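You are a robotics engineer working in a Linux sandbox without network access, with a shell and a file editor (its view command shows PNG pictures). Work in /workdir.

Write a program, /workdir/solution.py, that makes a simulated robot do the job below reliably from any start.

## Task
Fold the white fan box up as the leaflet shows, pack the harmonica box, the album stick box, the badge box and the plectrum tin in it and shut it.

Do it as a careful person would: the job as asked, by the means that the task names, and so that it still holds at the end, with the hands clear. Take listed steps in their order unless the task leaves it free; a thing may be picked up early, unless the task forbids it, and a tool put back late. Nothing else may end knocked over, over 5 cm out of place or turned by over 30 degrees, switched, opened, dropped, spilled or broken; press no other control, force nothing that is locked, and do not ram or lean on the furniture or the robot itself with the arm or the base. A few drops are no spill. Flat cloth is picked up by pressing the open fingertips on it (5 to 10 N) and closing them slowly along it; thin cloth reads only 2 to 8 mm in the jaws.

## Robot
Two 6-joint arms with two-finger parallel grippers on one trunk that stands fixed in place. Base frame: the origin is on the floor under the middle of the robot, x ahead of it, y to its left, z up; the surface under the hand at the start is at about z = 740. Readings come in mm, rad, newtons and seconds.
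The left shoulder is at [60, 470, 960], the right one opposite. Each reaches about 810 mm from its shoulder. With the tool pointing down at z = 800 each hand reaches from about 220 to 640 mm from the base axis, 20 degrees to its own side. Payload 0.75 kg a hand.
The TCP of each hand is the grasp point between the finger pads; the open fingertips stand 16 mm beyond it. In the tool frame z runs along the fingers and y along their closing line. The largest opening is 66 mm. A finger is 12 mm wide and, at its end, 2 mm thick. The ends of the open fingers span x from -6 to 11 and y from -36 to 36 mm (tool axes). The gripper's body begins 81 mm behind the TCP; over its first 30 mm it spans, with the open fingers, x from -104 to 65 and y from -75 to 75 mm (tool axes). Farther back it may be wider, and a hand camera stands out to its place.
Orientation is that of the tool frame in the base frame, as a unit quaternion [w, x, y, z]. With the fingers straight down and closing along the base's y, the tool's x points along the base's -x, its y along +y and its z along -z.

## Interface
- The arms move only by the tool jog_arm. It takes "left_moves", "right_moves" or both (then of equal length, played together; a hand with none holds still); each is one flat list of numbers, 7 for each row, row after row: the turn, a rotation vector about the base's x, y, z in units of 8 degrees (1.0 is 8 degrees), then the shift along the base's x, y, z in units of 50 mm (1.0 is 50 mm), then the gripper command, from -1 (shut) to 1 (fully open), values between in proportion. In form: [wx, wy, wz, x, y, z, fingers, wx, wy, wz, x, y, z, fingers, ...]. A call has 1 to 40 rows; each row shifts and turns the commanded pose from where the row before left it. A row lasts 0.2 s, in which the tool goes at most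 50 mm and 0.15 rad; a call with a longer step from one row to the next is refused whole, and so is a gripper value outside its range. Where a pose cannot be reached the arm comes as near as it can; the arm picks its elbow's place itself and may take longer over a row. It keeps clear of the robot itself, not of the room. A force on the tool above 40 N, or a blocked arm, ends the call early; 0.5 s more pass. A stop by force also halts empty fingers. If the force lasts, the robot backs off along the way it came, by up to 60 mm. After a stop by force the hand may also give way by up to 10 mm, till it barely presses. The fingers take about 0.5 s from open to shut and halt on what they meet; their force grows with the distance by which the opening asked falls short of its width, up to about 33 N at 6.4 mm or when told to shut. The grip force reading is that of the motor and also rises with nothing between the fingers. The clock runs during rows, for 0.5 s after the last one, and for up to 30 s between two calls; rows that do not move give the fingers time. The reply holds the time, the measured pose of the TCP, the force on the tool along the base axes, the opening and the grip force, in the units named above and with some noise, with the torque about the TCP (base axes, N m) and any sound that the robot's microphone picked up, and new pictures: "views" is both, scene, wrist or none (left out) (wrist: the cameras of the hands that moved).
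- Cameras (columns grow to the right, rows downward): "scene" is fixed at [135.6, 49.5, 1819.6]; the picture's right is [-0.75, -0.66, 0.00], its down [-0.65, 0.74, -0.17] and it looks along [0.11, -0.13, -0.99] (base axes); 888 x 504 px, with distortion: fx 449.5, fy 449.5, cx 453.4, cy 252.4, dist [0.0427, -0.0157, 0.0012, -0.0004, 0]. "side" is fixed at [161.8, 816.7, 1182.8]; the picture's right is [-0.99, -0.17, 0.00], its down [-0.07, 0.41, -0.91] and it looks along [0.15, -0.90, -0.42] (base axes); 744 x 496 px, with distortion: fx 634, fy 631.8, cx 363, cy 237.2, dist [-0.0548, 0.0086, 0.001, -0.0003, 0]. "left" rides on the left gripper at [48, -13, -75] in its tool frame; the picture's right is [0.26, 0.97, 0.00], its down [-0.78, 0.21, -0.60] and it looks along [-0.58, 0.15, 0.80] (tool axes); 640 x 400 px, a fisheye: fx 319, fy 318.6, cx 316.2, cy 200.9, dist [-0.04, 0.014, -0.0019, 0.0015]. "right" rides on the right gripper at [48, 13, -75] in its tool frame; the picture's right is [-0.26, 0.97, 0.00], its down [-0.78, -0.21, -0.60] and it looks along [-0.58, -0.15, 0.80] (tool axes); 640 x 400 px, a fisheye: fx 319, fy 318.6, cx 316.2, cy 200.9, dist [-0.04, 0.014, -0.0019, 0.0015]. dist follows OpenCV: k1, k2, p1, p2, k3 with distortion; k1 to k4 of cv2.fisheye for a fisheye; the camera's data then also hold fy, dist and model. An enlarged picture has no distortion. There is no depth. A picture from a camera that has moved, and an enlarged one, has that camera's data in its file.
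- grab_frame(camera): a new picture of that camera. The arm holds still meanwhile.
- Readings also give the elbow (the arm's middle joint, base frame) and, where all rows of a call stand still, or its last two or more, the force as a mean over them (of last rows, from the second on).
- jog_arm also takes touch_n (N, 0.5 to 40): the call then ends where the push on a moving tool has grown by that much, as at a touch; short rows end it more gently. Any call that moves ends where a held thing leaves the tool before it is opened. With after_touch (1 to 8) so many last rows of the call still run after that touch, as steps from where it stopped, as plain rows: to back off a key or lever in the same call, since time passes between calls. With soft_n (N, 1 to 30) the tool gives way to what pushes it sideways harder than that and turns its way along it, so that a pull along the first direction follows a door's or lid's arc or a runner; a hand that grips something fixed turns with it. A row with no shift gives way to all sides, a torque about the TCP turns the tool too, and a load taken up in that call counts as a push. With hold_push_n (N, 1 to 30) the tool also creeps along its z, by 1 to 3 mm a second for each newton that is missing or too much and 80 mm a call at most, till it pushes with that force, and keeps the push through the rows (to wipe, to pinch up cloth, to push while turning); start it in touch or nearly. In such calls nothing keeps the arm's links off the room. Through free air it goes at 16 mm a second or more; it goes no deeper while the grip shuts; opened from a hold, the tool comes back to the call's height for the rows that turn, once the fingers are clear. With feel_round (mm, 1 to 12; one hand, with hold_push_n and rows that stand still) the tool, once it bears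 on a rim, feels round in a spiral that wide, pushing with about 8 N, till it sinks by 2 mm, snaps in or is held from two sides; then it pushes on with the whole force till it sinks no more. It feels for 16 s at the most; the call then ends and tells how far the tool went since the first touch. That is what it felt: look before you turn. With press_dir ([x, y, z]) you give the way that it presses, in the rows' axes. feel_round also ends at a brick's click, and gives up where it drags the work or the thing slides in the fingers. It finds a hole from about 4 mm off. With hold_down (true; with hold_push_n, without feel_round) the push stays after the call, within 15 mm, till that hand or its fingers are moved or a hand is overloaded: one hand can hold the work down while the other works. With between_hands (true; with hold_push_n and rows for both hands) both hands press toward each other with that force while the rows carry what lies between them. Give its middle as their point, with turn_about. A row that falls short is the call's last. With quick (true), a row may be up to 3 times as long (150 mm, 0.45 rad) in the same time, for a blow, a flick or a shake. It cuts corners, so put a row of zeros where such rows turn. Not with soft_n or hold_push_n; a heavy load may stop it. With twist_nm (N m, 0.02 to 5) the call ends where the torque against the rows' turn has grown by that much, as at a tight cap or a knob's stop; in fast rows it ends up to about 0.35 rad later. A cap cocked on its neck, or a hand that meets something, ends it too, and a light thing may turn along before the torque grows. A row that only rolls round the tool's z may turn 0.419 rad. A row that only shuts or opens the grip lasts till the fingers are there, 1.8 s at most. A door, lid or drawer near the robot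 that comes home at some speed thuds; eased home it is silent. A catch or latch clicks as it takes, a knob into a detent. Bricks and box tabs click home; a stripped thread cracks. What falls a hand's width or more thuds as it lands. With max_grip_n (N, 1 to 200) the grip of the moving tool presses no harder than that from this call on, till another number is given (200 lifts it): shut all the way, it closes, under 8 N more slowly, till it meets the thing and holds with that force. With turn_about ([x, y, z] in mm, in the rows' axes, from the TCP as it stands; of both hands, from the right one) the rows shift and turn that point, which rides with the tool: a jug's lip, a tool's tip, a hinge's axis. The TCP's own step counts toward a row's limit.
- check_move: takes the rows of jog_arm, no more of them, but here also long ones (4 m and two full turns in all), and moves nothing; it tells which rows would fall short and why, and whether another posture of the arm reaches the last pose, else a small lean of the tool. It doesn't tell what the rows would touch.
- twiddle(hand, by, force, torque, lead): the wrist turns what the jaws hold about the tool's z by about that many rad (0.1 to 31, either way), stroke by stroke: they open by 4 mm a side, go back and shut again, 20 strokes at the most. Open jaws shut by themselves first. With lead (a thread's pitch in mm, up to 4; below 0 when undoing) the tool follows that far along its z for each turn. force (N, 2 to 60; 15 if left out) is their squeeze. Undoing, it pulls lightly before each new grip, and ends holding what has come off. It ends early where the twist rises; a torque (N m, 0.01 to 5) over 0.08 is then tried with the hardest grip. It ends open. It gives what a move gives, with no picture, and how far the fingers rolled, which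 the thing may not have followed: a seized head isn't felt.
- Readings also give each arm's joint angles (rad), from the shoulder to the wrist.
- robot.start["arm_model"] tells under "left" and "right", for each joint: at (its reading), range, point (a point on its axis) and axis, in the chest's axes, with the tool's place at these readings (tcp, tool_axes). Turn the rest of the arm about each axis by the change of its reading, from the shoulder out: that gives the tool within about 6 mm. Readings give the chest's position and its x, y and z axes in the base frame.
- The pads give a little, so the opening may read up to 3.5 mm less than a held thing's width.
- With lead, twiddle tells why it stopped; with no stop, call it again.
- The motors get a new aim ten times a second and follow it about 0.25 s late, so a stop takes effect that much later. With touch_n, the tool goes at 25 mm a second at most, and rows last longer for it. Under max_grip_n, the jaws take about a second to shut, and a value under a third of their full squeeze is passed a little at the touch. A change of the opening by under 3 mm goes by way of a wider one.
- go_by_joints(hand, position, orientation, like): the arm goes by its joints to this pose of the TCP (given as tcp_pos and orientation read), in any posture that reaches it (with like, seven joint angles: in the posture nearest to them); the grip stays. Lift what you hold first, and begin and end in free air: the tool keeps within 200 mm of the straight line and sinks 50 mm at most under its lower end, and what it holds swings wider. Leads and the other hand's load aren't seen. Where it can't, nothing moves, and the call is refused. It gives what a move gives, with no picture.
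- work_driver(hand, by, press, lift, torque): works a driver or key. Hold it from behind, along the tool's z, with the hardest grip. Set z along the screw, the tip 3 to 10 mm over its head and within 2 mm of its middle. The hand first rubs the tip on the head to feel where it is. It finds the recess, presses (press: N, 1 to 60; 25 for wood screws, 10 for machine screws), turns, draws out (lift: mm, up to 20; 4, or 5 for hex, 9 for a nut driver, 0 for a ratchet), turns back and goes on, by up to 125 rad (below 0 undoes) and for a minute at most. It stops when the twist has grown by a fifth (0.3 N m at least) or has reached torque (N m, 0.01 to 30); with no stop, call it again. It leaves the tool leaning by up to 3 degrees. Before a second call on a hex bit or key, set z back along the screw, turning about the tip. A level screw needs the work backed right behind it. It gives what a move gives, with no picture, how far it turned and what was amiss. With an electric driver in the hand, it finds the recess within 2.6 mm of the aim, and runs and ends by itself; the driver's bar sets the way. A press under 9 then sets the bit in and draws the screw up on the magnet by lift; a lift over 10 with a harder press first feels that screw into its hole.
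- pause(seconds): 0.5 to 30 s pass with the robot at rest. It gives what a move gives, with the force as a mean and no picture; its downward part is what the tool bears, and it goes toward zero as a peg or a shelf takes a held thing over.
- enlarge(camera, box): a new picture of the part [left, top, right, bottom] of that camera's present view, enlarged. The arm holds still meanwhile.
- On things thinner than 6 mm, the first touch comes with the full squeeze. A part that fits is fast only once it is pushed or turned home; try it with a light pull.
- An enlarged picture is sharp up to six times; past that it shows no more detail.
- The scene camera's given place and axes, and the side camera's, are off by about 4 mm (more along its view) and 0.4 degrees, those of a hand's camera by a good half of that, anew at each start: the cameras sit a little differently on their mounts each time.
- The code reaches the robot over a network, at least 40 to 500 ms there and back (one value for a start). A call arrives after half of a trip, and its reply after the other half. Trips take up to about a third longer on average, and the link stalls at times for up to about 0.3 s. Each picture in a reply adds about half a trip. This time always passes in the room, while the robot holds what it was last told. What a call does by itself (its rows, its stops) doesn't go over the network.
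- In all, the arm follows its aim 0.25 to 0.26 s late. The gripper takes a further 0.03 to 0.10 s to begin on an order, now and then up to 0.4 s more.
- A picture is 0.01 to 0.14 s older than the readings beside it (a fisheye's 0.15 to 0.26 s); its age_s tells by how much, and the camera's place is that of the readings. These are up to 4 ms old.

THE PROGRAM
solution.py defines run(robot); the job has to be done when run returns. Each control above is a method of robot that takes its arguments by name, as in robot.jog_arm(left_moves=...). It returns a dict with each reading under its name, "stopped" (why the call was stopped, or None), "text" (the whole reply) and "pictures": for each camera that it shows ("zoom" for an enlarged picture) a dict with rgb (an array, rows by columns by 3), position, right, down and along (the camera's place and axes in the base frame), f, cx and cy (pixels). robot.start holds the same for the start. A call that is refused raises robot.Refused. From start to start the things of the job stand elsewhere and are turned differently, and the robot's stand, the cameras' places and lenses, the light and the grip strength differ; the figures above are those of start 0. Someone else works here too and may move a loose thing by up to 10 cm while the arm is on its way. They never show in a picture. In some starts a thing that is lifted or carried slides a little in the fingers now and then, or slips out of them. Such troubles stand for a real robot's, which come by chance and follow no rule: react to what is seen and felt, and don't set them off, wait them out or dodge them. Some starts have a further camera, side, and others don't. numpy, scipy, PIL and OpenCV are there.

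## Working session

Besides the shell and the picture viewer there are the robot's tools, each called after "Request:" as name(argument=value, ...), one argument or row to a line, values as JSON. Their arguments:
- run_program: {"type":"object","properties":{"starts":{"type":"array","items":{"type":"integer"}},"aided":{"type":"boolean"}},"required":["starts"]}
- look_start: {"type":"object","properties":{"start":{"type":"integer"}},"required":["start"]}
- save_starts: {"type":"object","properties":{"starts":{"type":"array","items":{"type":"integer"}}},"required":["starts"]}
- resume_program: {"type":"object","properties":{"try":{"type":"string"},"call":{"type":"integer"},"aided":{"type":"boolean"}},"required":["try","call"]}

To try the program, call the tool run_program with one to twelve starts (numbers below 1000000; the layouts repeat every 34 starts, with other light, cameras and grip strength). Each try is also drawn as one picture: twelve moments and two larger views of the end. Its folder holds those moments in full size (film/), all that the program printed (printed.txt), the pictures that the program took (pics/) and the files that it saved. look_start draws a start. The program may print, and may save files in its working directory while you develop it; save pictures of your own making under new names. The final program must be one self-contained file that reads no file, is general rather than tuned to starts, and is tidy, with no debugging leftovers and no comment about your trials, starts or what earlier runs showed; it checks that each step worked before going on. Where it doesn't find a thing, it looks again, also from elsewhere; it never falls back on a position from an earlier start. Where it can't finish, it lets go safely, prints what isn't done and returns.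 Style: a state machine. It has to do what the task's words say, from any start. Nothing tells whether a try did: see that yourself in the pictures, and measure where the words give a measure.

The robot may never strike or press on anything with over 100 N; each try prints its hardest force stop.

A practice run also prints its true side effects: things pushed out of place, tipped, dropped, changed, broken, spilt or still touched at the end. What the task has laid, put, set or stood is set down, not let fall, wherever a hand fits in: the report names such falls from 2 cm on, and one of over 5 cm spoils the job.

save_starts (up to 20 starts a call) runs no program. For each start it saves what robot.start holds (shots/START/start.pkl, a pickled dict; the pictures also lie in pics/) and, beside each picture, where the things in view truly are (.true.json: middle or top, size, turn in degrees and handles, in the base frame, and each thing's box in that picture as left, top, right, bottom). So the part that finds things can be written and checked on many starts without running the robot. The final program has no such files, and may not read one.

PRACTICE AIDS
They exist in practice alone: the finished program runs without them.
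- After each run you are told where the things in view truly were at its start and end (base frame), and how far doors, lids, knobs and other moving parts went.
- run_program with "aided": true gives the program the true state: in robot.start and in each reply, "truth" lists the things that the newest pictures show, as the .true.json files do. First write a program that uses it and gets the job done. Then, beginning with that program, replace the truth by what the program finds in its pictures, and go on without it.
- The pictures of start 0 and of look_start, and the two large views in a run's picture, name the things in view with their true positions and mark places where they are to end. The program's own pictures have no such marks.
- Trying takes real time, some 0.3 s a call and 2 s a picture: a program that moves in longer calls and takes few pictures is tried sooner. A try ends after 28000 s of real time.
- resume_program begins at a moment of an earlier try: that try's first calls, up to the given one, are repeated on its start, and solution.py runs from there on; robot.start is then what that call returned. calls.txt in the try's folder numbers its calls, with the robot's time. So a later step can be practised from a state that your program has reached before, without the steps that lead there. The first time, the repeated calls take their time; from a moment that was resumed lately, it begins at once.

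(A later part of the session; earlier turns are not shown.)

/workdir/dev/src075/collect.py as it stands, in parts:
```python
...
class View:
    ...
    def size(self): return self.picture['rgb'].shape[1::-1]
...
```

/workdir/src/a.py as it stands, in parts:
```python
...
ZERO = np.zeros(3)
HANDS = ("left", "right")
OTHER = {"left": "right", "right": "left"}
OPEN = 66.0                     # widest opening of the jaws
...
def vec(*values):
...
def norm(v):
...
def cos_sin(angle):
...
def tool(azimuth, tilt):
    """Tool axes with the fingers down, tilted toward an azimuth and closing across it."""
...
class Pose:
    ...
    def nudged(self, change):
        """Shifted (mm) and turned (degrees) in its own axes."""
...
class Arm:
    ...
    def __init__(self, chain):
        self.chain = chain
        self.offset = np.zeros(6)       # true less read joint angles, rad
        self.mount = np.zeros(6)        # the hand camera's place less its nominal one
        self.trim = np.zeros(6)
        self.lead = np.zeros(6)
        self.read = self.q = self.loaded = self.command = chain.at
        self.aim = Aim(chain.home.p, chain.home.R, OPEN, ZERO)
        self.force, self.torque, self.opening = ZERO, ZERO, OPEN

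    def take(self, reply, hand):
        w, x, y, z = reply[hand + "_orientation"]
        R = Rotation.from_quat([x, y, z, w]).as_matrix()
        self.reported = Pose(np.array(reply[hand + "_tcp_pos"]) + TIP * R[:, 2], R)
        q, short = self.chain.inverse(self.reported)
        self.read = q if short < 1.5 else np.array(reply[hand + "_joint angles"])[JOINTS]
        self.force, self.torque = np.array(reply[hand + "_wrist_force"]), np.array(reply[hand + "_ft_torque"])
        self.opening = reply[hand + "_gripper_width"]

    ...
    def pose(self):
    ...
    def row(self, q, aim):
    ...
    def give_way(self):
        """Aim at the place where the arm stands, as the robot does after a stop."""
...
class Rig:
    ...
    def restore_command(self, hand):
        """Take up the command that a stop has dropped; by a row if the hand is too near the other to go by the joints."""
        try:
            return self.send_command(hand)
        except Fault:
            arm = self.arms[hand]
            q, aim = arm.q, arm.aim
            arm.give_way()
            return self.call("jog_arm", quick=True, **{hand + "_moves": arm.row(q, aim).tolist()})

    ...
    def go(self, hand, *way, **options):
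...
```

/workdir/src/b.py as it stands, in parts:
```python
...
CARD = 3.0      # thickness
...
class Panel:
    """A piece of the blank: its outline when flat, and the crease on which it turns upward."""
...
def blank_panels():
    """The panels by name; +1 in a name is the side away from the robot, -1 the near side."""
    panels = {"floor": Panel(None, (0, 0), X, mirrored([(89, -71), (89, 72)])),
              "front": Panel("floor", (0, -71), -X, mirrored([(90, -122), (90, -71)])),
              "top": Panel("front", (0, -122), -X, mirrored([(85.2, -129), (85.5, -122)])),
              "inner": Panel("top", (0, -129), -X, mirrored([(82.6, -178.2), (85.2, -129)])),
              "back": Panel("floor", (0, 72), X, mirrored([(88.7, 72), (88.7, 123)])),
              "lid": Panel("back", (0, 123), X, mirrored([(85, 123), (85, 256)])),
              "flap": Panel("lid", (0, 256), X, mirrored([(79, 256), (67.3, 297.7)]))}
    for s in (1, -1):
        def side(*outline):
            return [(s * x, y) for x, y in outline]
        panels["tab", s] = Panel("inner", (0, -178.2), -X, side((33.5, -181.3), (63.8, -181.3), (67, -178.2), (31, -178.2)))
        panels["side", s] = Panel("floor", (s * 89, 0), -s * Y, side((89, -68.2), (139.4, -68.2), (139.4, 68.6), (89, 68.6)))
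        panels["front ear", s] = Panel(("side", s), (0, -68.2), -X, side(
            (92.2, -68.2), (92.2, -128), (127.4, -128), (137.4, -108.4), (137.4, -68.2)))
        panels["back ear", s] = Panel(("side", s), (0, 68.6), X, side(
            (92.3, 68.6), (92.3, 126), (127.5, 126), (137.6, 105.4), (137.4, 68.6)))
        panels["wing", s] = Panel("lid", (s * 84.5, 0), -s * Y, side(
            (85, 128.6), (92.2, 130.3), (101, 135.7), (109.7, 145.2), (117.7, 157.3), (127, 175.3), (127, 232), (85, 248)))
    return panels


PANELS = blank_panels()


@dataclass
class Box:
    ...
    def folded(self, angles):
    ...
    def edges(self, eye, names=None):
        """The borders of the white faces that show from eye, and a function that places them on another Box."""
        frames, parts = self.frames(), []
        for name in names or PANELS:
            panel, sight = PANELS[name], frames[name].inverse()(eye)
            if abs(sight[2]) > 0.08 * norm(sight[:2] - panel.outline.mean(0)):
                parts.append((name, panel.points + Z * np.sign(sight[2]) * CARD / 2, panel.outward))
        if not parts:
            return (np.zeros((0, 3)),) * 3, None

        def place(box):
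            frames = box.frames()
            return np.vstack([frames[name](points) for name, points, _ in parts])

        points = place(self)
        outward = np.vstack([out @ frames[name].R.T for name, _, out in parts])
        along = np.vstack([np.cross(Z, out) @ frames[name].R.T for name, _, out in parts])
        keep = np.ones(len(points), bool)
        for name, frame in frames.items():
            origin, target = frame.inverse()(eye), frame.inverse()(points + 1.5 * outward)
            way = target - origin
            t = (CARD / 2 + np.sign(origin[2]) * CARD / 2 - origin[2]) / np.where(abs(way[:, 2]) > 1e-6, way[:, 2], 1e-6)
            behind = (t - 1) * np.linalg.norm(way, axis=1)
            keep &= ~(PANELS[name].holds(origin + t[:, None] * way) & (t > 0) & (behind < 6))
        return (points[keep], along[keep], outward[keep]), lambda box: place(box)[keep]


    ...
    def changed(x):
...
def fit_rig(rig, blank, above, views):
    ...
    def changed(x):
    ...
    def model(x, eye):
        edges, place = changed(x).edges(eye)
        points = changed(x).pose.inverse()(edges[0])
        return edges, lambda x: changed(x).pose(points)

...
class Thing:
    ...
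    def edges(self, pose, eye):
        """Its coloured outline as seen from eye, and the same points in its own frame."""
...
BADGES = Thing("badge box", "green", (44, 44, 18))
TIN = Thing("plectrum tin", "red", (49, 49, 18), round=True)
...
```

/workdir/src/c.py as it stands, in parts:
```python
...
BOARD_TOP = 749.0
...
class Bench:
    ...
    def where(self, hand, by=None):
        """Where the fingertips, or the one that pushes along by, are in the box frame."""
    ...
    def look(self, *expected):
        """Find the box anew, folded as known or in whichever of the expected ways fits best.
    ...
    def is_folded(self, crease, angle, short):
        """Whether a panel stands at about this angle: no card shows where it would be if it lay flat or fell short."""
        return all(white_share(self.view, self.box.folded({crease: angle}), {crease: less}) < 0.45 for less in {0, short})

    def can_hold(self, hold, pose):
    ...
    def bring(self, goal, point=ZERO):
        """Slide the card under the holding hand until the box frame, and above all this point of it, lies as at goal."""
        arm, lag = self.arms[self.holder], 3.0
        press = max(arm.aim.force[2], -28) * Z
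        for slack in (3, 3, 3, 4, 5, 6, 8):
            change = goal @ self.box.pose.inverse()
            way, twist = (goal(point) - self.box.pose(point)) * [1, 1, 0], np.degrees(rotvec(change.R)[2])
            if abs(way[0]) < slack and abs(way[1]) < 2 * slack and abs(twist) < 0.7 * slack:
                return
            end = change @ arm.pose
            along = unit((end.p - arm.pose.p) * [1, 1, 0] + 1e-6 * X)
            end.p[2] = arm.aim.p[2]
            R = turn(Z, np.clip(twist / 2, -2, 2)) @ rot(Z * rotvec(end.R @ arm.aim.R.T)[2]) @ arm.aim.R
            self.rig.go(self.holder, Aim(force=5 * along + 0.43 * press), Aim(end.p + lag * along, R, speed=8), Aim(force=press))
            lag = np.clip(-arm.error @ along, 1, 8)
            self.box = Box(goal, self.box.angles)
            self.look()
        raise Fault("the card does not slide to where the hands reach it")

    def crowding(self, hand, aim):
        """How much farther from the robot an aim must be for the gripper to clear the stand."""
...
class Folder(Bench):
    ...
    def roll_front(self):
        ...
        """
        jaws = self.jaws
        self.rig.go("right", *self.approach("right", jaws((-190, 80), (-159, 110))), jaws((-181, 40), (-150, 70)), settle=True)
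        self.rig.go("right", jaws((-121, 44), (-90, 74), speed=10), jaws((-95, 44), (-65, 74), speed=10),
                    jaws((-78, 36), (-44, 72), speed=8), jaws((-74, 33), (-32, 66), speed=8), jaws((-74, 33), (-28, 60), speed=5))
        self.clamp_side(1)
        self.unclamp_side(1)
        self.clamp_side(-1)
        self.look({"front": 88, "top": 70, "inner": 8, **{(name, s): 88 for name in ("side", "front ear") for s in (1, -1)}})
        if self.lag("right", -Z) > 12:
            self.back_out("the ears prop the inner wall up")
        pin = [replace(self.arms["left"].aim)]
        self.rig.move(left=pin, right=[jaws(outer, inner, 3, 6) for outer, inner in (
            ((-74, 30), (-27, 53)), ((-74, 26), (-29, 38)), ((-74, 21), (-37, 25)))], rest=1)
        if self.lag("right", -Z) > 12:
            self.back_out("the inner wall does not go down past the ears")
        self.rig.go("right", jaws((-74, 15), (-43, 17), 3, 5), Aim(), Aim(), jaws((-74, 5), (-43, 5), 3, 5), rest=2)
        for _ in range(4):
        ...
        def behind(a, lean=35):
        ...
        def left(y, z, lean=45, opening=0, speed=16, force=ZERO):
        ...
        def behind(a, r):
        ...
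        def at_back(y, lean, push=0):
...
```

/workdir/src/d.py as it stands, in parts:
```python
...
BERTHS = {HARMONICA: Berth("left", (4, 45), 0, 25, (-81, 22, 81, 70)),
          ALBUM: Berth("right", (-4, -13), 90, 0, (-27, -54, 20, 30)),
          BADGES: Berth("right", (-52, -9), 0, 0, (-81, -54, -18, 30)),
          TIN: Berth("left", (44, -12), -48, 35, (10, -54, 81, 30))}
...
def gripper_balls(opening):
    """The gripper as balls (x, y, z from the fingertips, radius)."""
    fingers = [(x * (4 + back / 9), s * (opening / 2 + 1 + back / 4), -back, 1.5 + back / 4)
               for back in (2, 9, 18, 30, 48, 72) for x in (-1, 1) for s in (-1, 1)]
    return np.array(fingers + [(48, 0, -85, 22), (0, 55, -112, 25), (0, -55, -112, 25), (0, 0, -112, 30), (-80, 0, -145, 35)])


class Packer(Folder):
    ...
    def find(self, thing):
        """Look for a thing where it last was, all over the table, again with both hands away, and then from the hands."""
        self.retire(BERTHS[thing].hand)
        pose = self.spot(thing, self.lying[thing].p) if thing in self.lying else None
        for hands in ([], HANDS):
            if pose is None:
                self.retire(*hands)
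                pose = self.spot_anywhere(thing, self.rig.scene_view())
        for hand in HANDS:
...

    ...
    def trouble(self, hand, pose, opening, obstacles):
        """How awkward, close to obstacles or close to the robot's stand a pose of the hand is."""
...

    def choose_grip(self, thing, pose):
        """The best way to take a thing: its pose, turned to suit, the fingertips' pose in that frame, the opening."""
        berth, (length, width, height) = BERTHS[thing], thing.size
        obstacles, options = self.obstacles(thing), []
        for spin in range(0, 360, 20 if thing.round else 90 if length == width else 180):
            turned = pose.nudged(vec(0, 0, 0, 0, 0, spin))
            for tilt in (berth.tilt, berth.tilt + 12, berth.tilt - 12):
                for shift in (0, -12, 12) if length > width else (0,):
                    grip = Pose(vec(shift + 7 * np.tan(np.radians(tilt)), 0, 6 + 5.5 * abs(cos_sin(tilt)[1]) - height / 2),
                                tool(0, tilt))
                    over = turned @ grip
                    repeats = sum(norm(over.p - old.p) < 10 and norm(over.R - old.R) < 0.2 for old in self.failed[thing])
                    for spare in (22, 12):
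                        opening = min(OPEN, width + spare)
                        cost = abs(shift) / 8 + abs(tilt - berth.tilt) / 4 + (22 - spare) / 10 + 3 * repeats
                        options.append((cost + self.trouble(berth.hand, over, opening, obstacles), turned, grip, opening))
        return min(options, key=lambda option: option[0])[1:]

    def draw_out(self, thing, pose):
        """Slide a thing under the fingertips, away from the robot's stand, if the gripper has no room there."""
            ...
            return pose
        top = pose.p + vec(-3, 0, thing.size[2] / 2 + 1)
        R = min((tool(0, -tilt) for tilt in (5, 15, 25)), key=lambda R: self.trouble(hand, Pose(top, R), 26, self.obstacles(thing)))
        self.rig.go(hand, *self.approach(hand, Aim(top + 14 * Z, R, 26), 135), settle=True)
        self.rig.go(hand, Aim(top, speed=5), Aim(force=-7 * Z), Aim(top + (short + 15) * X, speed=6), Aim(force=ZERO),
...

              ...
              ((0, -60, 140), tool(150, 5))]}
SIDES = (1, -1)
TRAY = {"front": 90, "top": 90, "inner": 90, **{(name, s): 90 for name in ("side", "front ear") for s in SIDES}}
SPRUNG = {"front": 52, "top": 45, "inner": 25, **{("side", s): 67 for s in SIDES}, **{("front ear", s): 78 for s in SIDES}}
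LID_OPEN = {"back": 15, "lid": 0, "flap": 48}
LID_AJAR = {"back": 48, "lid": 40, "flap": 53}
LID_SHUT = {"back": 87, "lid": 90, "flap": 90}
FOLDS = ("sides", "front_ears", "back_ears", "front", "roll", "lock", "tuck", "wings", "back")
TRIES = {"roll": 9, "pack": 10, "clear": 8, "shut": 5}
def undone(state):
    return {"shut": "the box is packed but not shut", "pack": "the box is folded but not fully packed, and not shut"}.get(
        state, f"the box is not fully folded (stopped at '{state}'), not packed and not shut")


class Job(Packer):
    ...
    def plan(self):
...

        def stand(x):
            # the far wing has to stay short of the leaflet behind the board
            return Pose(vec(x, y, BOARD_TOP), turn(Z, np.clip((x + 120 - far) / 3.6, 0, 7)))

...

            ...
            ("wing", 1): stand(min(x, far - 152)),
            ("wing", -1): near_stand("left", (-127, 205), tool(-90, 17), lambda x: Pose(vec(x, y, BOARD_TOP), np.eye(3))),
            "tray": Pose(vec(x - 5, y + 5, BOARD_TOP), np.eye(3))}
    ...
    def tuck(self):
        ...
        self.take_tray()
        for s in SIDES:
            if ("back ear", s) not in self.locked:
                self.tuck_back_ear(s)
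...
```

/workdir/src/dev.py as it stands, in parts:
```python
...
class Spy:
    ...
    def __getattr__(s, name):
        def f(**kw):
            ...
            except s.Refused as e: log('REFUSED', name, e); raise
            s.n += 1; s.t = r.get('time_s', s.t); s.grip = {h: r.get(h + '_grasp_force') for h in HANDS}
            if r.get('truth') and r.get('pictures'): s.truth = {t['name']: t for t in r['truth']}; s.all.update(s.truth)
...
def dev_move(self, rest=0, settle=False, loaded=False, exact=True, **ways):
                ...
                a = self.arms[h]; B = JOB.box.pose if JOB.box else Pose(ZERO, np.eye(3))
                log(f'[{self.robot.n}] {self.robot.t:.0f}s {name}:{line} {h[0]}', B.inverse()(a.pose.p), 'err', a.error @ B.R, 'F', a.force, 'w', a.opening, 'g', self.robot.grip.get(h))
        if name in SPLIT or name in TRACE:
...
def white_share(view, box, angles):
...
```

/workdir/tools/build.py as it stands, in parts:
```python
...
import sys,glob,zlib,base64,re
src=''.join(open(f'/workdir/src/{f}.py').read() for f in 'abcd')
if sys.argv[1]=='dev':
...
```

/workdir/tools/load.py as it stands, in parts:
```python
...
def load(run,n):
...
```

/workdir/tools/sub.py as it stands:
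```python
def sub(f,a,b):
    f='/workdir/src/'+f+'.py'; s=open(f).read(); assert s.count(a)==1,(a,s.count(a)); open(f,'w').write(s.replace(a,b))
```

```bash
cd /workdir; cat > /tmp/e4.py <<'E'
exec(open('tools/sub.py').read())
sub('a','"""Take up the command that a stop has dropped; by a row if the hand is too near the other to go by the joints."""','"""Take up the command that a stop has dropped; by a row if the other hand bars going by the joints."""')
sub('c','"""Slide the card under the holding hand until the box frame, and above all this point of it, lies as at goal."""','"""Slide the card under the holding hand until the box frame, above all this point of it, lies as at goal."""')
sub('d','"""Look for a thing where it last was, all over the table, again with both hands away, and then from the hands."""','"""Look for a thing where it last was, all over the table, again with the hands away, then from the hands."""')
sub('a','''        self.force, self.torque, self.opening = ZERO, ZERO, OPEN
''','''        self.reported, self.opening = chain.home, OPEN
''')
sub('a','''        self.force, self.torque = np.array(reply[hand + "_wrist_force"]), np.array(reply[hand + "_ft_torque"])
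''','')
sub('dev',"'F', a.force, ","'F', self.robot.F.get(h), ")
sub('dev',"s.grip = {h: r.get(h + '_grasp_force') for h in HANDS}","s.grip = {h: r.get(h + '_grasp_force') for h in HANDS}; s.F = {h: np.array(r.get(h + '_wrist_force')) for h in HANDS}")
sub('a','''OTHER = {''','''SIDES = (1, -1)                 # of the box: away from the robot, and toward it
OTHER = {''')
sub('d','''SIDES = (1, -1)
''','')
sub('b','''    """The panels by name; +1 in a name is the side away from the robot, -1 the near side."""''','''    """The panels by name, with their side for those that come in pairs."""''')
sub('b','''    for s in (1, -1):
        def side''','''    for s in SIDES:
        def side''')
sub('b','''        edges, place = changed(x).edges(eye)
        points = changed''','''        edges, _ = changed(x).edges(eye)
        points = changed''')
sub('b','''        panels["tab", s] = Panel("inner", (0, -178.2), -X, side((33.5, -181.3), (63.8, -181.3), (67, -178.2), (31, -178.2)))
        panels["side", s] = Panel("floor", (s * 89, 0), -s * Y, side((89, -68.2), (139.4, -68.2), (139.4, 68.6), (89, 68.6)))
''','''        panels["tab", s] = Panel("inner", (0, -178.2), -X, side(
            (33.5, -181.3), (63.8, -181.3), (67, -178.2), (31, -178.2)))
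        panels["side", s] = Panel("floor", (s * 89, 0), -s * Y, side(
            (89, -68.2), (139.4, -68.2), (139.4, 68.6), (89, 68.6)))
''')
sub('b','''(117.7, 157.3), (127, 175.3), (127, 232), (85, 248)))''','''(117.7, 157.3),
            (127, 175.3), (127, 232), (85, 248)))''')
sub('b','''            t = (CARD / 2 + np.sign(origin[2]) * CARD / 2 - origin[2]) / np.where(abs(way[:, 2]) > 1e-6, way[:, 2], 1e-6)
''','''            face = CARD / 2 + np.sign(origin[2]) * CARD / 2
            t = (face - origin[2]) / np.where(abs(way[:, 2]) > 1e-6, way[:, 2], 1e-6)
''')
sub('c','''        return all(white_share(self.view, self.box.folded({crease: angle}), {crease: less}) < 0.45 for less in {0, short})
''','''        folded = self.box.folded({crease: angle})
        return all(white_share(self.view, folded, {crease: less}) < 0.45 for less in {0, short})
''')
sub('c','''        self.look({"front": 88, "top": 70, "inner": 8, **{(name, s): 88 for name in ("side", "front ear") for s in (1, -1)}})
''','''        self.look({**dict.fromkeys(TRAY, 88), "top": 70, "inner": 8})
''')
d=open('src/d.py').read()
a=d.index('TRAY = {'); b=d.index('FOLDS = (')
block=d[a:b]; open('src/d.py','w').write(d[:a]+d[b:])
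block=block.replace('''"inner": 25, **{("side", s): 67 for s in SIDES}, **''','''"inner": 25,
          **{("side", s): 67 for s in SIDES}, **''')
sub('b','''PANELS = blank_panels()
''','''PANELS = blank_panels()

# Crease angles of the shapes that the box takes: the tray locked or sprung open, and the lid.
'''+block)
sub('d','''    return {"shut": "the box is packed but not shut", "pack": "the box is folded but not fully packed, and not shut"}.get(
        state, f"the box is not fully folded (stopped at '{state}'), not packed and not shut")
''','''    if state == "shut":
        return "the box is packed but not shut"
    if state == "pack":
        return "the box is folded but not fully packed, and not shut"
    return f"the box is not fully folded (stopped at '{state}'), not packed and not shut"
''')
sub('d','''    return np.array(fingers + [(48, 0, -85, 22), (0, 55, -112, 25), (0, -55, -112, 25), (0, 0, -112, 30), (-80, 0, -145, 35)])
''','''    body = [(48, 0, -85, 22), (0, 55, -112, 25), (0, -55, -112, 25), (0, 0, -112, 30), (-80, 0, -145, 35)]
    return np.array(fingers + body)
''')
a=open('src/d.py').read(); i=a.index('    def choose_grip'); j=a.index('    def draw_out')
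open('src/d.py','w').write(a[:i]+'''    def choose_grip(self, thing, pose):
        """The best way to take a thing: its pose, turned to suit, the fingertips' pose in that frame, the opening."""
        berth, (length, width, height) = BERTHS[thing], thing.size
        obstacles, options = self.obstacles(thing), []
        spins = range(0, 360, 20 if thing.round else 90 if length == width else 180)
        shifts = (0, -12, 12) if length > width else (0,)
        for spin, lean, shift in product(spins, (0, 12, -12), shifts):
            turned, (c, n) = pose.nudged(vec(0, 0, 0, 0, 0, spin)), cos_sin(berth.tilt + lean)
            grip = Pose(vec(shift + 7 * n / c, 0, 6 + 5.5 * abs(n) - height / 2), tool(0, berth.tilt + lean))
            over = turned @ grip
            repeats = sum(norm(over.p - old.p) < 10 and norm(over.R - old.R) < 0.2 for old in self.failed[thing])
            for spare in (22, 12):
                opening = min(OPEN, width + spare)
                cost = abs(shift) / 8 + abs(lean) / 4 + (22 - spare) / 10 + 3 * repeats
                options.append((cost + self.trouble(berth.hand, over, opening, obstacles), turned, grip, opening))
        return min(options, key=lambda option: option[0])[1:]

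'''+a[j:])
sub('d','''        top = pose.p + vec(-3, 0, thing.size[2] / 2 + 1)
        R = min((tool(0, -tilt) for tilt in (5, 15, 25)), key=lambda R: self.trouble(hand, Pose(top, R), 26, self.obstacles(thing)))
''','''        top, obstacles = pose.p + vec(-3, 0, thing.size[2] / 2 + 1), self.obstacles(thing)
        R = min((tool(0, -tilt) for tilt in (5, 15, 25)), key=lambda R: self.trouble(hand, Pose(top, R), 26, obstacles))
''')
sub('d','''        def stand(x):
            # the far wing has to stay short of the leaflet behind the board
''','''        def square(x):
            return Pose(vec(x, y, BOARD_TOP), np.eye(3))

        def stand(x):
            # the far wing has to stay short of the leaflet behind the board
''')
sub('d','lambda x: Pose(vec(x, y, BOARD_TOP), np.eye(3))),','square),')
import ast,io,tokenize
for f in 'abcd':
    p=f'src/{f}.py'; s=open(p).read(); before=ast.dump(ast.parse(s))
    for _ in range(80):
        lines=s.split('\n'); k=next((i for i,l in enumerate(lines) if len(l)>120),None)
        if k is None: break
        stack=[]; cands=[]
        for t in tokenize.generate_tokens(io.StringIO(s).readline):
            if t.start[0]>k+1: break
            if t.type==tokenize.OP:
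                if t.string in '([{': stack.append(t.end[1])
                elif t.string in ')]}': stack.pop()
                elif t.string==',' and t.start[0]==k+1 and stack and 40<t.end[1]<=119 and t.end[1]<len(lines[k]): cands.append((-len(stack),t.end[1],stack[-1]))
        if not cands: print('cannot',f,k+1,lines[k]); break
        depth=max(c[0] for c in cands); cs=[c for c in cands if c[0]==depth]
        good=[c for c in cs if len(lines[k])-c[1]>=18] or cs
        _,col,ind=max(good)
        lines[k:k+1]=[lines[k][:col],' '*ind+lines[k][col:].lstrip()]; s='\n'.join(lines)
    assert ast.dump(ast.parse(s))==before; open(p,'w').write(s)
E
cp -r src /tmp/src_before; python3 /tmp/e4.py; awk 'length>120{print FILENAME":"FNR": "$0}' src/[a-d].py; diff /tmp/src_before/c.py src/c.py | grep '^>' | cut -c1-125; diff /tmp/src_before/d.py src/d.py | grep '^>' | tail -22; python3 tools/build.py final; python3 -c "import solution"
```

```text
>         folded = self.box.folded({crease: angle})
>         return all(white_share(self.view, folded, {crease: less}) < 0.45 for less in {0, short})
>         """Slide the card under the holding hand until the box frame, above all this point of it, lies as at goal."""
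>             self.rig.go(self.holder, Aim(force=5 * along + 0.43 * press), Aim(end.p + lag * along, R, speed=8),
>                         Aim(force=press))
>                     self.at_side(s, 84, 6, 54), self.at_side(s, 80, 16, 60, speed=8),
>                     self.at_side(s, 74, 85, 62, speed=25))
>         self.rig.go("right", *self.approach("right", jaws((-190, 80), (-159, 110))),
>                     jaws((-181, 40), (-150, 70)), settle=True)
>                     jaws((-78, 36), (-44, 72), speed=8), jaws((-74, 33), (-32, 66), speed=8),
>                     jaws((-74, 33), (-28, 60), speed=5))
>         self.look({**dict.fromkeys(TRAY, 88), "top": 70, "inner": 8})
>         self.rig.go("right", at(7, 12), at(7, 12), at(30, 12), at(30, 7.5), at(30, 7.5), at(30, 7.5, 20),
>                     at(18, 7.5, 22), rest=2)
>             return self.at(vec(-84.5, 72, 1.5 + dz) + R @ vec(0, 118 + a / 25, 16), R @ tool(-90, 40),
>                            opening, speed=speed)
>         self.rig.go("left", *[at(a, 0) for a in (10, 20, 30, 40, 52, 40, 30, 18)], at(18, 10), at(18, 40),
>                     at(18, 40, 80, 25))
>             return left(72 - 56 * c + 3 * n, 52.5 + 56 * n + 3 * c, lean, opening, speed,
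>                         -press * (Z + 0.7 * Y) - brace * Y)
>             return right(74 - 133 * c + 27 * fc + 1.5 * fn, 52.5 + 133 * n + 27 * fn - 1.5 * fc, 10,
>                          push * vec(0, -fn, fc))
>         self.rig.move(left=[left(300, 8, speed=8), left(255, 8, speed=10), behind(14, 172)],
>                       right=[right(-73.5, 48, 4)])
>         self.rig.go("left", *[behind(a, r) for a,
>                               r in ((30, 172), (45, 172), (60, 170), (70, 155), (80, 125), (88, 105))],
>                     left(78, 100, 62, 0), left(78, 100, 62, 30), left(78, 100, 62, 64), at_back(100, 62),
>                     at_back(74, 62), rest=1)
>             self.rig.move(left=[on_lid(27, 36, brace=4), on_lid(20, 31, brace=4)],
>                           right=[on_flap(260, 5), right(-53, 74, force=6 * Y)])
>                 options.append((cost + self.trouble(berth.hand, over, opening, obstacles), turned, grip, opening))
>         top, obstacles = pose.p + vec(-3, 0, thing.size[2] / 2 + 1), self.obstacles(thing)
>         R = min((tool(0, -tilt) for tilt in (5, 15, 25)), key=lambda R: self.trouble(hand, Pose(top, R), 26, obstacles))
>             self.rig.go(hand, *self.approach(hand, Aim(middle + aside + 105 * back, over.R, OPEN), 135),
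>                         rest=1, settle=True)
>         self.rig.go(hand, Aim(over.p + 65 * Z, over.R, opening, swing=True), Aim(over(-28 * Z), speed=20),
>                     rest=1, settle=True)
>         self.rig.go(hand, Aim(pose.p + 55 * Z, pose.R, speed=10), Aim(pose.p + 14 * Z, speed=14),
>                     settle=True, loaded=True)
>     "right": [((-20, -90, 130), tool(0, 0)), ((-50, -130, 100), turn(X, 20) @ tool(-20, 10)),
>               ((30, -130, 110), tool(60, 0)),
>     if state == "shut":
>         return "the box is packed but not shut"
>     if state == "pack":
>         return "the box is folded but not fully packed, and not shut"
>     return f"the box is not fully folded (stopped at '{state}'), not packed and not shut"
>                     Aim(opening=min(OPEN, max(arm.aim.opening, arm.opening + 14))), Aim(),
>                     Aim(away, speed=10), exact=False)
>         def square(x):
>             return Pose(vec(x, y, BOARD_TOP), np.eye(3))
> 
>             ("wing", -1): near_stand("left", (-127, 205), tool(-90, 17), square),
```

```bash
cd /workdir; cat > /tmp/e5.py <<'E'
exec(open('tools/sub.py').read())
sub('c','''        self.rig.go("left", *[behind(a, r) for a,
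                              r in ((30, 172), (45, 172), (60, 170), (70, 155), (80, 125), (88, 105))],
                    left(78, 100, 62, 0), left(78, 100, 62, 30), left(78, 100, 62, 64), at_back(100, 62),
                    at_back(74, 62), rest=1)
''','''        self.rig.go("left", *map(behind, (30, 45, 60, 70, 80, 88), (172, 172, 170, 155, 125, 105)),
                    *[left(78, 100, 62, opening) for opening in (0, 30, 64)], at_back(100, 62), at_back(74, 62), rest=1)
''')
sub('d','''              ((30, -130, 110), tool(60, 0)),
              ((60, -60, 90), tool(90, 22)), ((-80, -70, 100), tool(115, 15)), ((-20, -130, 110), tool(90, -15)),
              ((0, -60, 140), tool(150, 5))]}''','''              ((30, -130, 110), tool(60, 0)), ((60, -60, 90), tool(90, 22)), ((-80, -70, 100), tool(115, 15)),
              ((-20, -130, 110), tool(90, -15)), ((0, -60, 140), tool(150, 5))]}''')
E
python3 /tmp/e5.py; awk 'length>120{print FILENAME":"FNR": "$0}' src/[a-d].py; cat > /tmp/o3.py <<'E'
exec(open('/workdir/tools/load.py').read())
J=load('077_start74',338); JOB=J; J.misses=Counter(); J.failed=defaultdict(list)
for th in (BADGES,TIN):
    pose=J.lying[th]
    for k in range(3):
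        t=time.time(); turned,grip,op=J.choose_grip(th,pose); over=turned@grip
        print(over.p, over.R[:,2], over.R[:,1], op, J.crowding(BERTHS[th].hand,over), time.time()-t); J.failed[th].append(over)
arm=J.arms['left']; q,aim=arm.q,arm.aim; arm.give_way(); print(arm.row(q,aim).tolist())
E
python3 /tmp/o3.py; python3 tools/build.py final; python3 -c "import solution"; rm -rf dev/src078; cp -r src dev/src078
```

```text
[ 220.  -323.4  755.3] [-0.2  0.1 -1. ] [ 0.4  0.9 -0. ] 66.0 5.367494933741 0.02587413787841797
[ 220.  -323.4  755.3] [-0.2  0.1 -1. ] [ 0.4  0.9 -0. ] 66.0 5.367494933741 0.02478957176208496
[ 220.  -323.4  755.3] [-0.2  0.1 -1. ] [ 0.4  0.9 -0. ] 66.0 5.367494933741 0.024800539016723633
[255.3 388.4 758.1] [-0.3 -0.4 -0.9] [ 0.8 -0.6 -0. ] 66.0 -30.31222773047449 0.0990610122680664
[256.6 389.9 757.2] [-0.2 -0.2 -0.9] [ 0.8 -0.6 -0. ] 66.0 -18.05703656534601 0.09857606887817383
[256.8 387.5 758.1] [-0.2 -0.5 -0.9] [ 0.9 -0.3  0. ] 66.0 -8.45038539838049 0.09972262382507324
[0.045728583650868015, -0.019325641082667898, 0.13931458768898267, 0.0733045430687279, -0.07568411997480812, 0.022288325442892543, 0.18181818181818188]
```

Request:
run_program(
  starts=[36,74,100,101,102,103,105,106,109,110,111,114],
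)

```text
start 36: the program ran to its end; ended at 755 s after 420 calls; force stops 0; side effects: none; picture: runs/078_start36/film.png
truly, at the start (base frame, mm): white fan box middle [512.0, -179.0, 750.0], turned 0.0 degrees; harmonica box middle [495.0, 246.0, 760.0], turned 3.0 degrees; white fan box inside top [512.0, -177.0, 752.0], turned 0.0 degrees; album stick box middle [593.0, -449.0, 758.0], turned -171.0 degrees; badge box middle [382.0, -465.0, 758.0], turned 117.0 degrees; plectrum tin middle [365.0, 171.0, 758.0], turned -11.0 degrees; white fan box left lid wing middle [408.0, 14.0, 750.0], turned to 0.0 degrees (shut 90.0, open 0.0); white fan box left back ear middle [398.0, -82.0, 750.0], turned to 0.0 degrees (shut 90.0, open 0.0); white fan box wall top middle [512.0, -305.0, 750.0], turned to -0.0 degrees (shut 90.0, open 0.0); white fan box left front ear middle [397.0, -276.0, 750.0], turned to -0.0 degrees (shut 90.0, open 0.0); white fan box inner wall middle [512.0, -333.0, 750.0], turned to -0.0 degrees (shut 90.0, open 0.0); white fan box front wall middle [512.0, -276.0, 750.0], turned to -0.0 degrees (shut 90.0, open 0.0); white fan box lid middle [512.0, 11.0, 750.0], turned to 0.0 degrees (shut 90.0, open 0.0); white fan box left side middle [397.0, -179.0, 750.0], turned to 0.0 degrees (shut 90.0, open 0.0); white fan box back wall middle [512.0, -81.0, 750.0], turned to -0.0 degrees (shut 90.0, open 0.0); white fan box lid flap middle [512.0, 98.0, 750.0], turned to 0.0 degrees (shut 90.0, open 0.0)
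truly, at the end (base frame, mm): white fan box middle [405.0, -99.0, 750.0], turned 2.0 degrees; harmonica box middle [407.0, -54.0, 763.0], turned 2.0 degrees; white fan box inside top [405.0, -98.0, 752.0], turned 2.0 degrees; album stick box middle [400.0, -119.0, 761.0], turned -88.0 degrees; badge box middle [354.0, -113.0, 761.0], turned -178.0 degrees; plectrum tin middle [454.0, -116.0, 761.0], turned -100.0 degrees; white fan box left side middle [315.0, -102.0, 776.0], turned to 89.2 degrees (shut 90.0, open 0.0); white fan box left lid wing middle [320.0, -98.0, 783.0], turned to 89.4 degrees (shut 90.0, open 0.0); white fan box left front ear middle [347.0, -170.0, 776.0], turned to 89.6 degrees (shut 90.0, open 0.0); white fan box wall top middle [407.0, -168.0, 802.0], turned to 86.0 degrees (shut 90.0, open 0.0); white fan box left back ear middle [342.0, -33.0, 776.0], turned to 89.5 degrees (shut 90.0, open 0.0); white fan box lid flap middle [407.0, -159.0, 782.0], turned to 87.8 degrees (shut 90.0, open 0.0); white fan box front wall middle [407.0, -171.0, 776.0], turned to 89.4 degrees (shut 90.0, open 0.0); white fan box inner wall middle [407.0, -164.0, 777.0], turned to 93.2 degrees (shut 90.0, open 0.0); white fan box lid middle [405.0, -92.0, 802.0], turned to 91.8 degrees (shut 90.0, open 0.0); white fan box back wall middle [402.0, -27.0, 776.0], turned to 87.5 degrees (shut 90.0, open 0.0)
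truly, parts that move: white fan box left lid wing turns from 90 (shut) to 0 (open) degrees: 0 at the start, 0 to 172 on the way, 89.4 at the end; white fan box left back ear turns from 90 (shut) to 0 (open) degrees: 0 at the start, -2.8 to 172 on the way, 89.5 at the end; white fan box wall top turns from 90 (shut) to 0 (open) degrees: -0 at the start, -0 to 98.1 on the way, 86 at the end; white fan box left front ear turns from 90 (shut) to 0 (open) degrees: -0 at the start, -0.8 to 134.5 on the way, 89.6 at the end; white fan box inner wall turns from 90 (shut) to 0 (open) degrees: -0 at the start, -0.3 to 109 on the way, 93.2 at the end; white fan box front wall turns from 90 (shut) to 0 (open) degrees: -0 at the start, -0 to 97.8 on the way, 89.4 at the end; white fan box lid turns from 90 (shut) to 0 (open) degrees: 0 at the start, -1.1 to 91.8 on the way, 91.8 at the end; white fan box left side turns from 90 (shut) to 0 (open) degrees: 0 at the start, 0 to 91.5 on the way, 89.2 at the end
The box is folded, packed and shut.

start 74: the program ran to its end; ended at 820 s after 486 calls; force stops 0; side effects: none; picture: runs/078_start74/film.png
truly, at the start (base frame, mm): white fan box middle [362.0, -29.0, 750.0], turned 0.0 degrees; harmonica box middle [452.0, 404.0, 760.0], turned 150.0 degrees; white fan box inside top [362.0, -27.0, 752.0], turned 0.0 degrees; album stick box middle [362.0, -257.0, 758.0], turned 74.0 degrees; badge box middle [264.0, -249.0, 758.0], turned 70.0 degrees; plectrum tin middle [258.0, 391.0, 758.0], turned 39.0 degrees; white fan box front wall middle [362.0, -126.0, 750.0], turned to -0.0 degrees (shut 90.0, open 0.0); white fan box lid middle [362.0, 160.0, 750.0], turned to 0.0 degrees (shut 90.0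, open 0.0); white fan box wall top middle [362.0, -155.0, 750.0], turned to -0.0 degrees (shut 90.0, open 0.0); white fan box lid flap middle [362.0, 248.0, 750.0], turned to 0.0 degrees (shut 90.0, open 0.0); white fan box left side middle [247.0, -29.0, 750.0], turned to 0.0 degrees (shut 90.0, open 0.0); white fan box left front ear middle [247.0, -126.0, 750.0], turned to -0.0 degrees (shut 90.0, open 0.0); white fan box inner wall middle [362.0, -183.0, 750.0], turned to -0.0 degrees (shut 90.0, open 0.0); white fan box right lid wing middle [466.0, 164.0, 750.0], turned to 0.0 degrees (shut 90.0, open 0.0); packing project board middle [347.0, 30.0, 744.0], turned -90.0 degrees; white fan box left lid wing middle [258.0, 164.0, 750.0], turned to 0.0 degrees (shut 90.0, open 0.0)
truly, at the end (base frame, mm): white fan box middle [391.0, -84.0, 750.0], turned -2.0 degrees; harmonica box middle [394.0, -38.0, 763.0], turned 180.0 degrees; white fan box inside top [391.0, -82.0, 752.0], turned -2.0 degrees; album stick box middle [382.0, -100.0, 761.0], turned 88.0 degrees; badge box middle [344.0, -95.0, 761.0], turned 88.0 degrees; plectrum tin middle [437.0, -101.0, 761.0], turned -143.0 degrees; white fan box left front ear middle [329.0, -150.0, 776.0], turned to 89.6 degrees (shut 90.0, open 0.0); white fan box left side middle [301.0, -81.0, 776.0], turned to 89.3 degrees (shut 90.0, open 0.0); white fan box left lid wing middle [306.0, -77.0, 782.0], turned to 90.2 degrees (shut 90.0, open 0.0); white fan box wall top middle [389.0, -152.0, 802.0], turned to 88.0 degrees (shut 90.0, open 0.0); white fan box front wall middle [388.0, -156.0, 776.0], turned to 89.4 degrees (shut 90.0, open 0.0); white fan box lid flap middle [389.0, -144.0, 780.0], turned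 to 87.0 degrees (shut 90.0, open 0.0); white fan box inner wall middle [389.0, -148.0, 777.0], turned to 91.2 degrees (shut 90.0, open 0.0); white fan box left back ear middle [332.0, -14.0, 776.0], turned to 89.5 degrees (shut 90.0, open 0.0); white fan box lid middle [391.0, -77.0, 801.0], turned to 92.7 degrees (shut 90.0, open 0.0); packing project board middle [347.0, 30.0, 744.0], turned -90.0 degrees
truly, parts that move: white fan box front wall turns from 90 (shut) to 0 (open) degrees: -0 at the start, -0 to 101.5 on the way, 89.4 at the end; white fan box lid turns from 90 (shut) to 0 (open) degrees: 0 at the start, -1 to 92.7 on the way, 92.7 at the end; white fan box wall top turns from 90 (shut) to 0 (open) degrees: -0 at the start, -0 to 98.1 on the way, 88 at the end; white fan box lid flap turns from 90 (shut) to 0 (open) degrees: 0 at the start, 0 to 123.1 on the way, 87 at the end; white fan box left side turns from 90 (shut) to 0 (open) degrees: 0 at the start, 0 to 90.5 on the way, 89.3 at the end; white fan box left front ear turns from 90 (shut) to 0 (open) degrees: -0 at the start, -1.1 to 141 on the way, 89.6 at the end; white fan box inner wall turns from 90 (shut) to 0 (open) degrees: -0 at the start, -0.2 to 108.7 on the way, 91.2 at the end; white fan box right lid wing turns from 90 (shut) to 0 (open) degrees: 0 at the start, 0 to 172 on the way, 93.5 at the end
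pack: the fingers do not get round the album stick box
pack: the fingers do not get round the album stick box
The box is folded, packed and shut.

start 100: the program ran to its end; ended at 689 s after 391 calls; force stops 0; side effects: none; picture: runs/078_start100/film.png
truly, at the start (base frame, mm): white fan box middle [462.0, -129.0, 750.0], turned 0.0 degrees; harmonica box middle [436.0, 229.0, 760.0], turned 27.0 degrees; white fan box inside top [462.0, -127.0, 752.0], turned 0.0 degrees; album stick box middle [405.0, -434.0, 758.0], turned -64.0 degrees; badge box middle [594.0, -383.0, 758.0], turned 167.0 degrees; plectrum tin middle [400.0, 322.0, 758.0], turned 79.0 degrees; white fan box left lid wing middle [358.0, 64.0, 750.0], turned to 0.0 degrees (shut 90.0, open 0.0); white fan box left back ear middle [347.0, -32.0, 750.0], turned to 0.0 degrees (shut 90.0, open 0.0); white fan box lid middle [462.0, 60.0, 750.0], turned to 0.0 degrees (shut 90.0, open 0.0); white fan box left front ear middle [347.0, -226.0, 750.0], turned to -0.0 degrees (shut 90.0, open 0.0); white fan box back wall middle [462.0, -32.0, 750.0], turned to -0.0 degrees (shut 90.0, open 0.0); white fan box inner wall middle [462.0, -283.0, 750.0], turned to -0.0 degrees (shut 90.0, open 0.0); white fan box wall top middle [462.0, -255.0, 750.0], turned to -0.0 degrees (shut 90.0, open 0.0); white fan box front wall middle [462.0, -226.0, 750.0], turned to -0.0 degrees (shut 90.0, open 0.0); packing project board middle [447.0, -70.0, 744.0], turned -90.0 degrees; white fan box lid flap middle [462.0, 148.0, 750.0], turned to 0.0 degrees (shut 90.0, open 0.0)
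truly, at the end (base frame, mm): white fan box middle [402.0, -94.0, 750.0], turned 1.0 degrees; harmonica box middle [406.0, -48.0, 763.0], turned 1.0 degrees; white fan box inside top [402.0, -92.0, 752.0], turned 1.0 degrees; album stick box middle [400.0, -109.0, 761.0], turned 91.0 degrees; badge box middle [350.0, -105.0, 761.0], turned -179.0 degrees; plectrum tin middle [449.0, -109.0, 761.0], turned -67.0 degrees; white fan box left side middle [313.0, -96.0, 776.0], turned to 89.2 degrees (shut 90.0, open 0.0); white fan box left lid wing middle [317.0, -92.0, 783.0], turned to 89.7 degrees (shut 90.0, open 0.0); white fan box left front ear middle [343.0, -163.0, 776.0], turned to 89.6 degrees (shut 90.0, open 0.0); white fan box wall top middle [403.0, -162.0, 802.0], turned to 85.6 degrees (shut 90.0, open 0.0); white fan box lid flap middle [403.0, -154.0, 782.0], turned to 87.8 degrees (shut 90.0, open 0.0); white fan box left back ear middle [340.0, -27.0, 776.0], turned to 89.5 degrees (shut 90.0, open 0.0); white fan box front wall middle [404.0, -166.0, 776.0], turned to 89.4 degrees (shut 90.0, open 0.0); white fan box inner wall middle [403.0, -159.0, 777.0], turned to 93.6 degrees (shut 90.0, open 0.0); white fan box lid middle [402.0, -87.0, 802.0], turned to 91.8 degrees (shut 90.0, open 0.0); white fan box back wall middle [401.0, -21.0, 776.0], turned to 87.5 degrees (shut 90.0, open 0.0)
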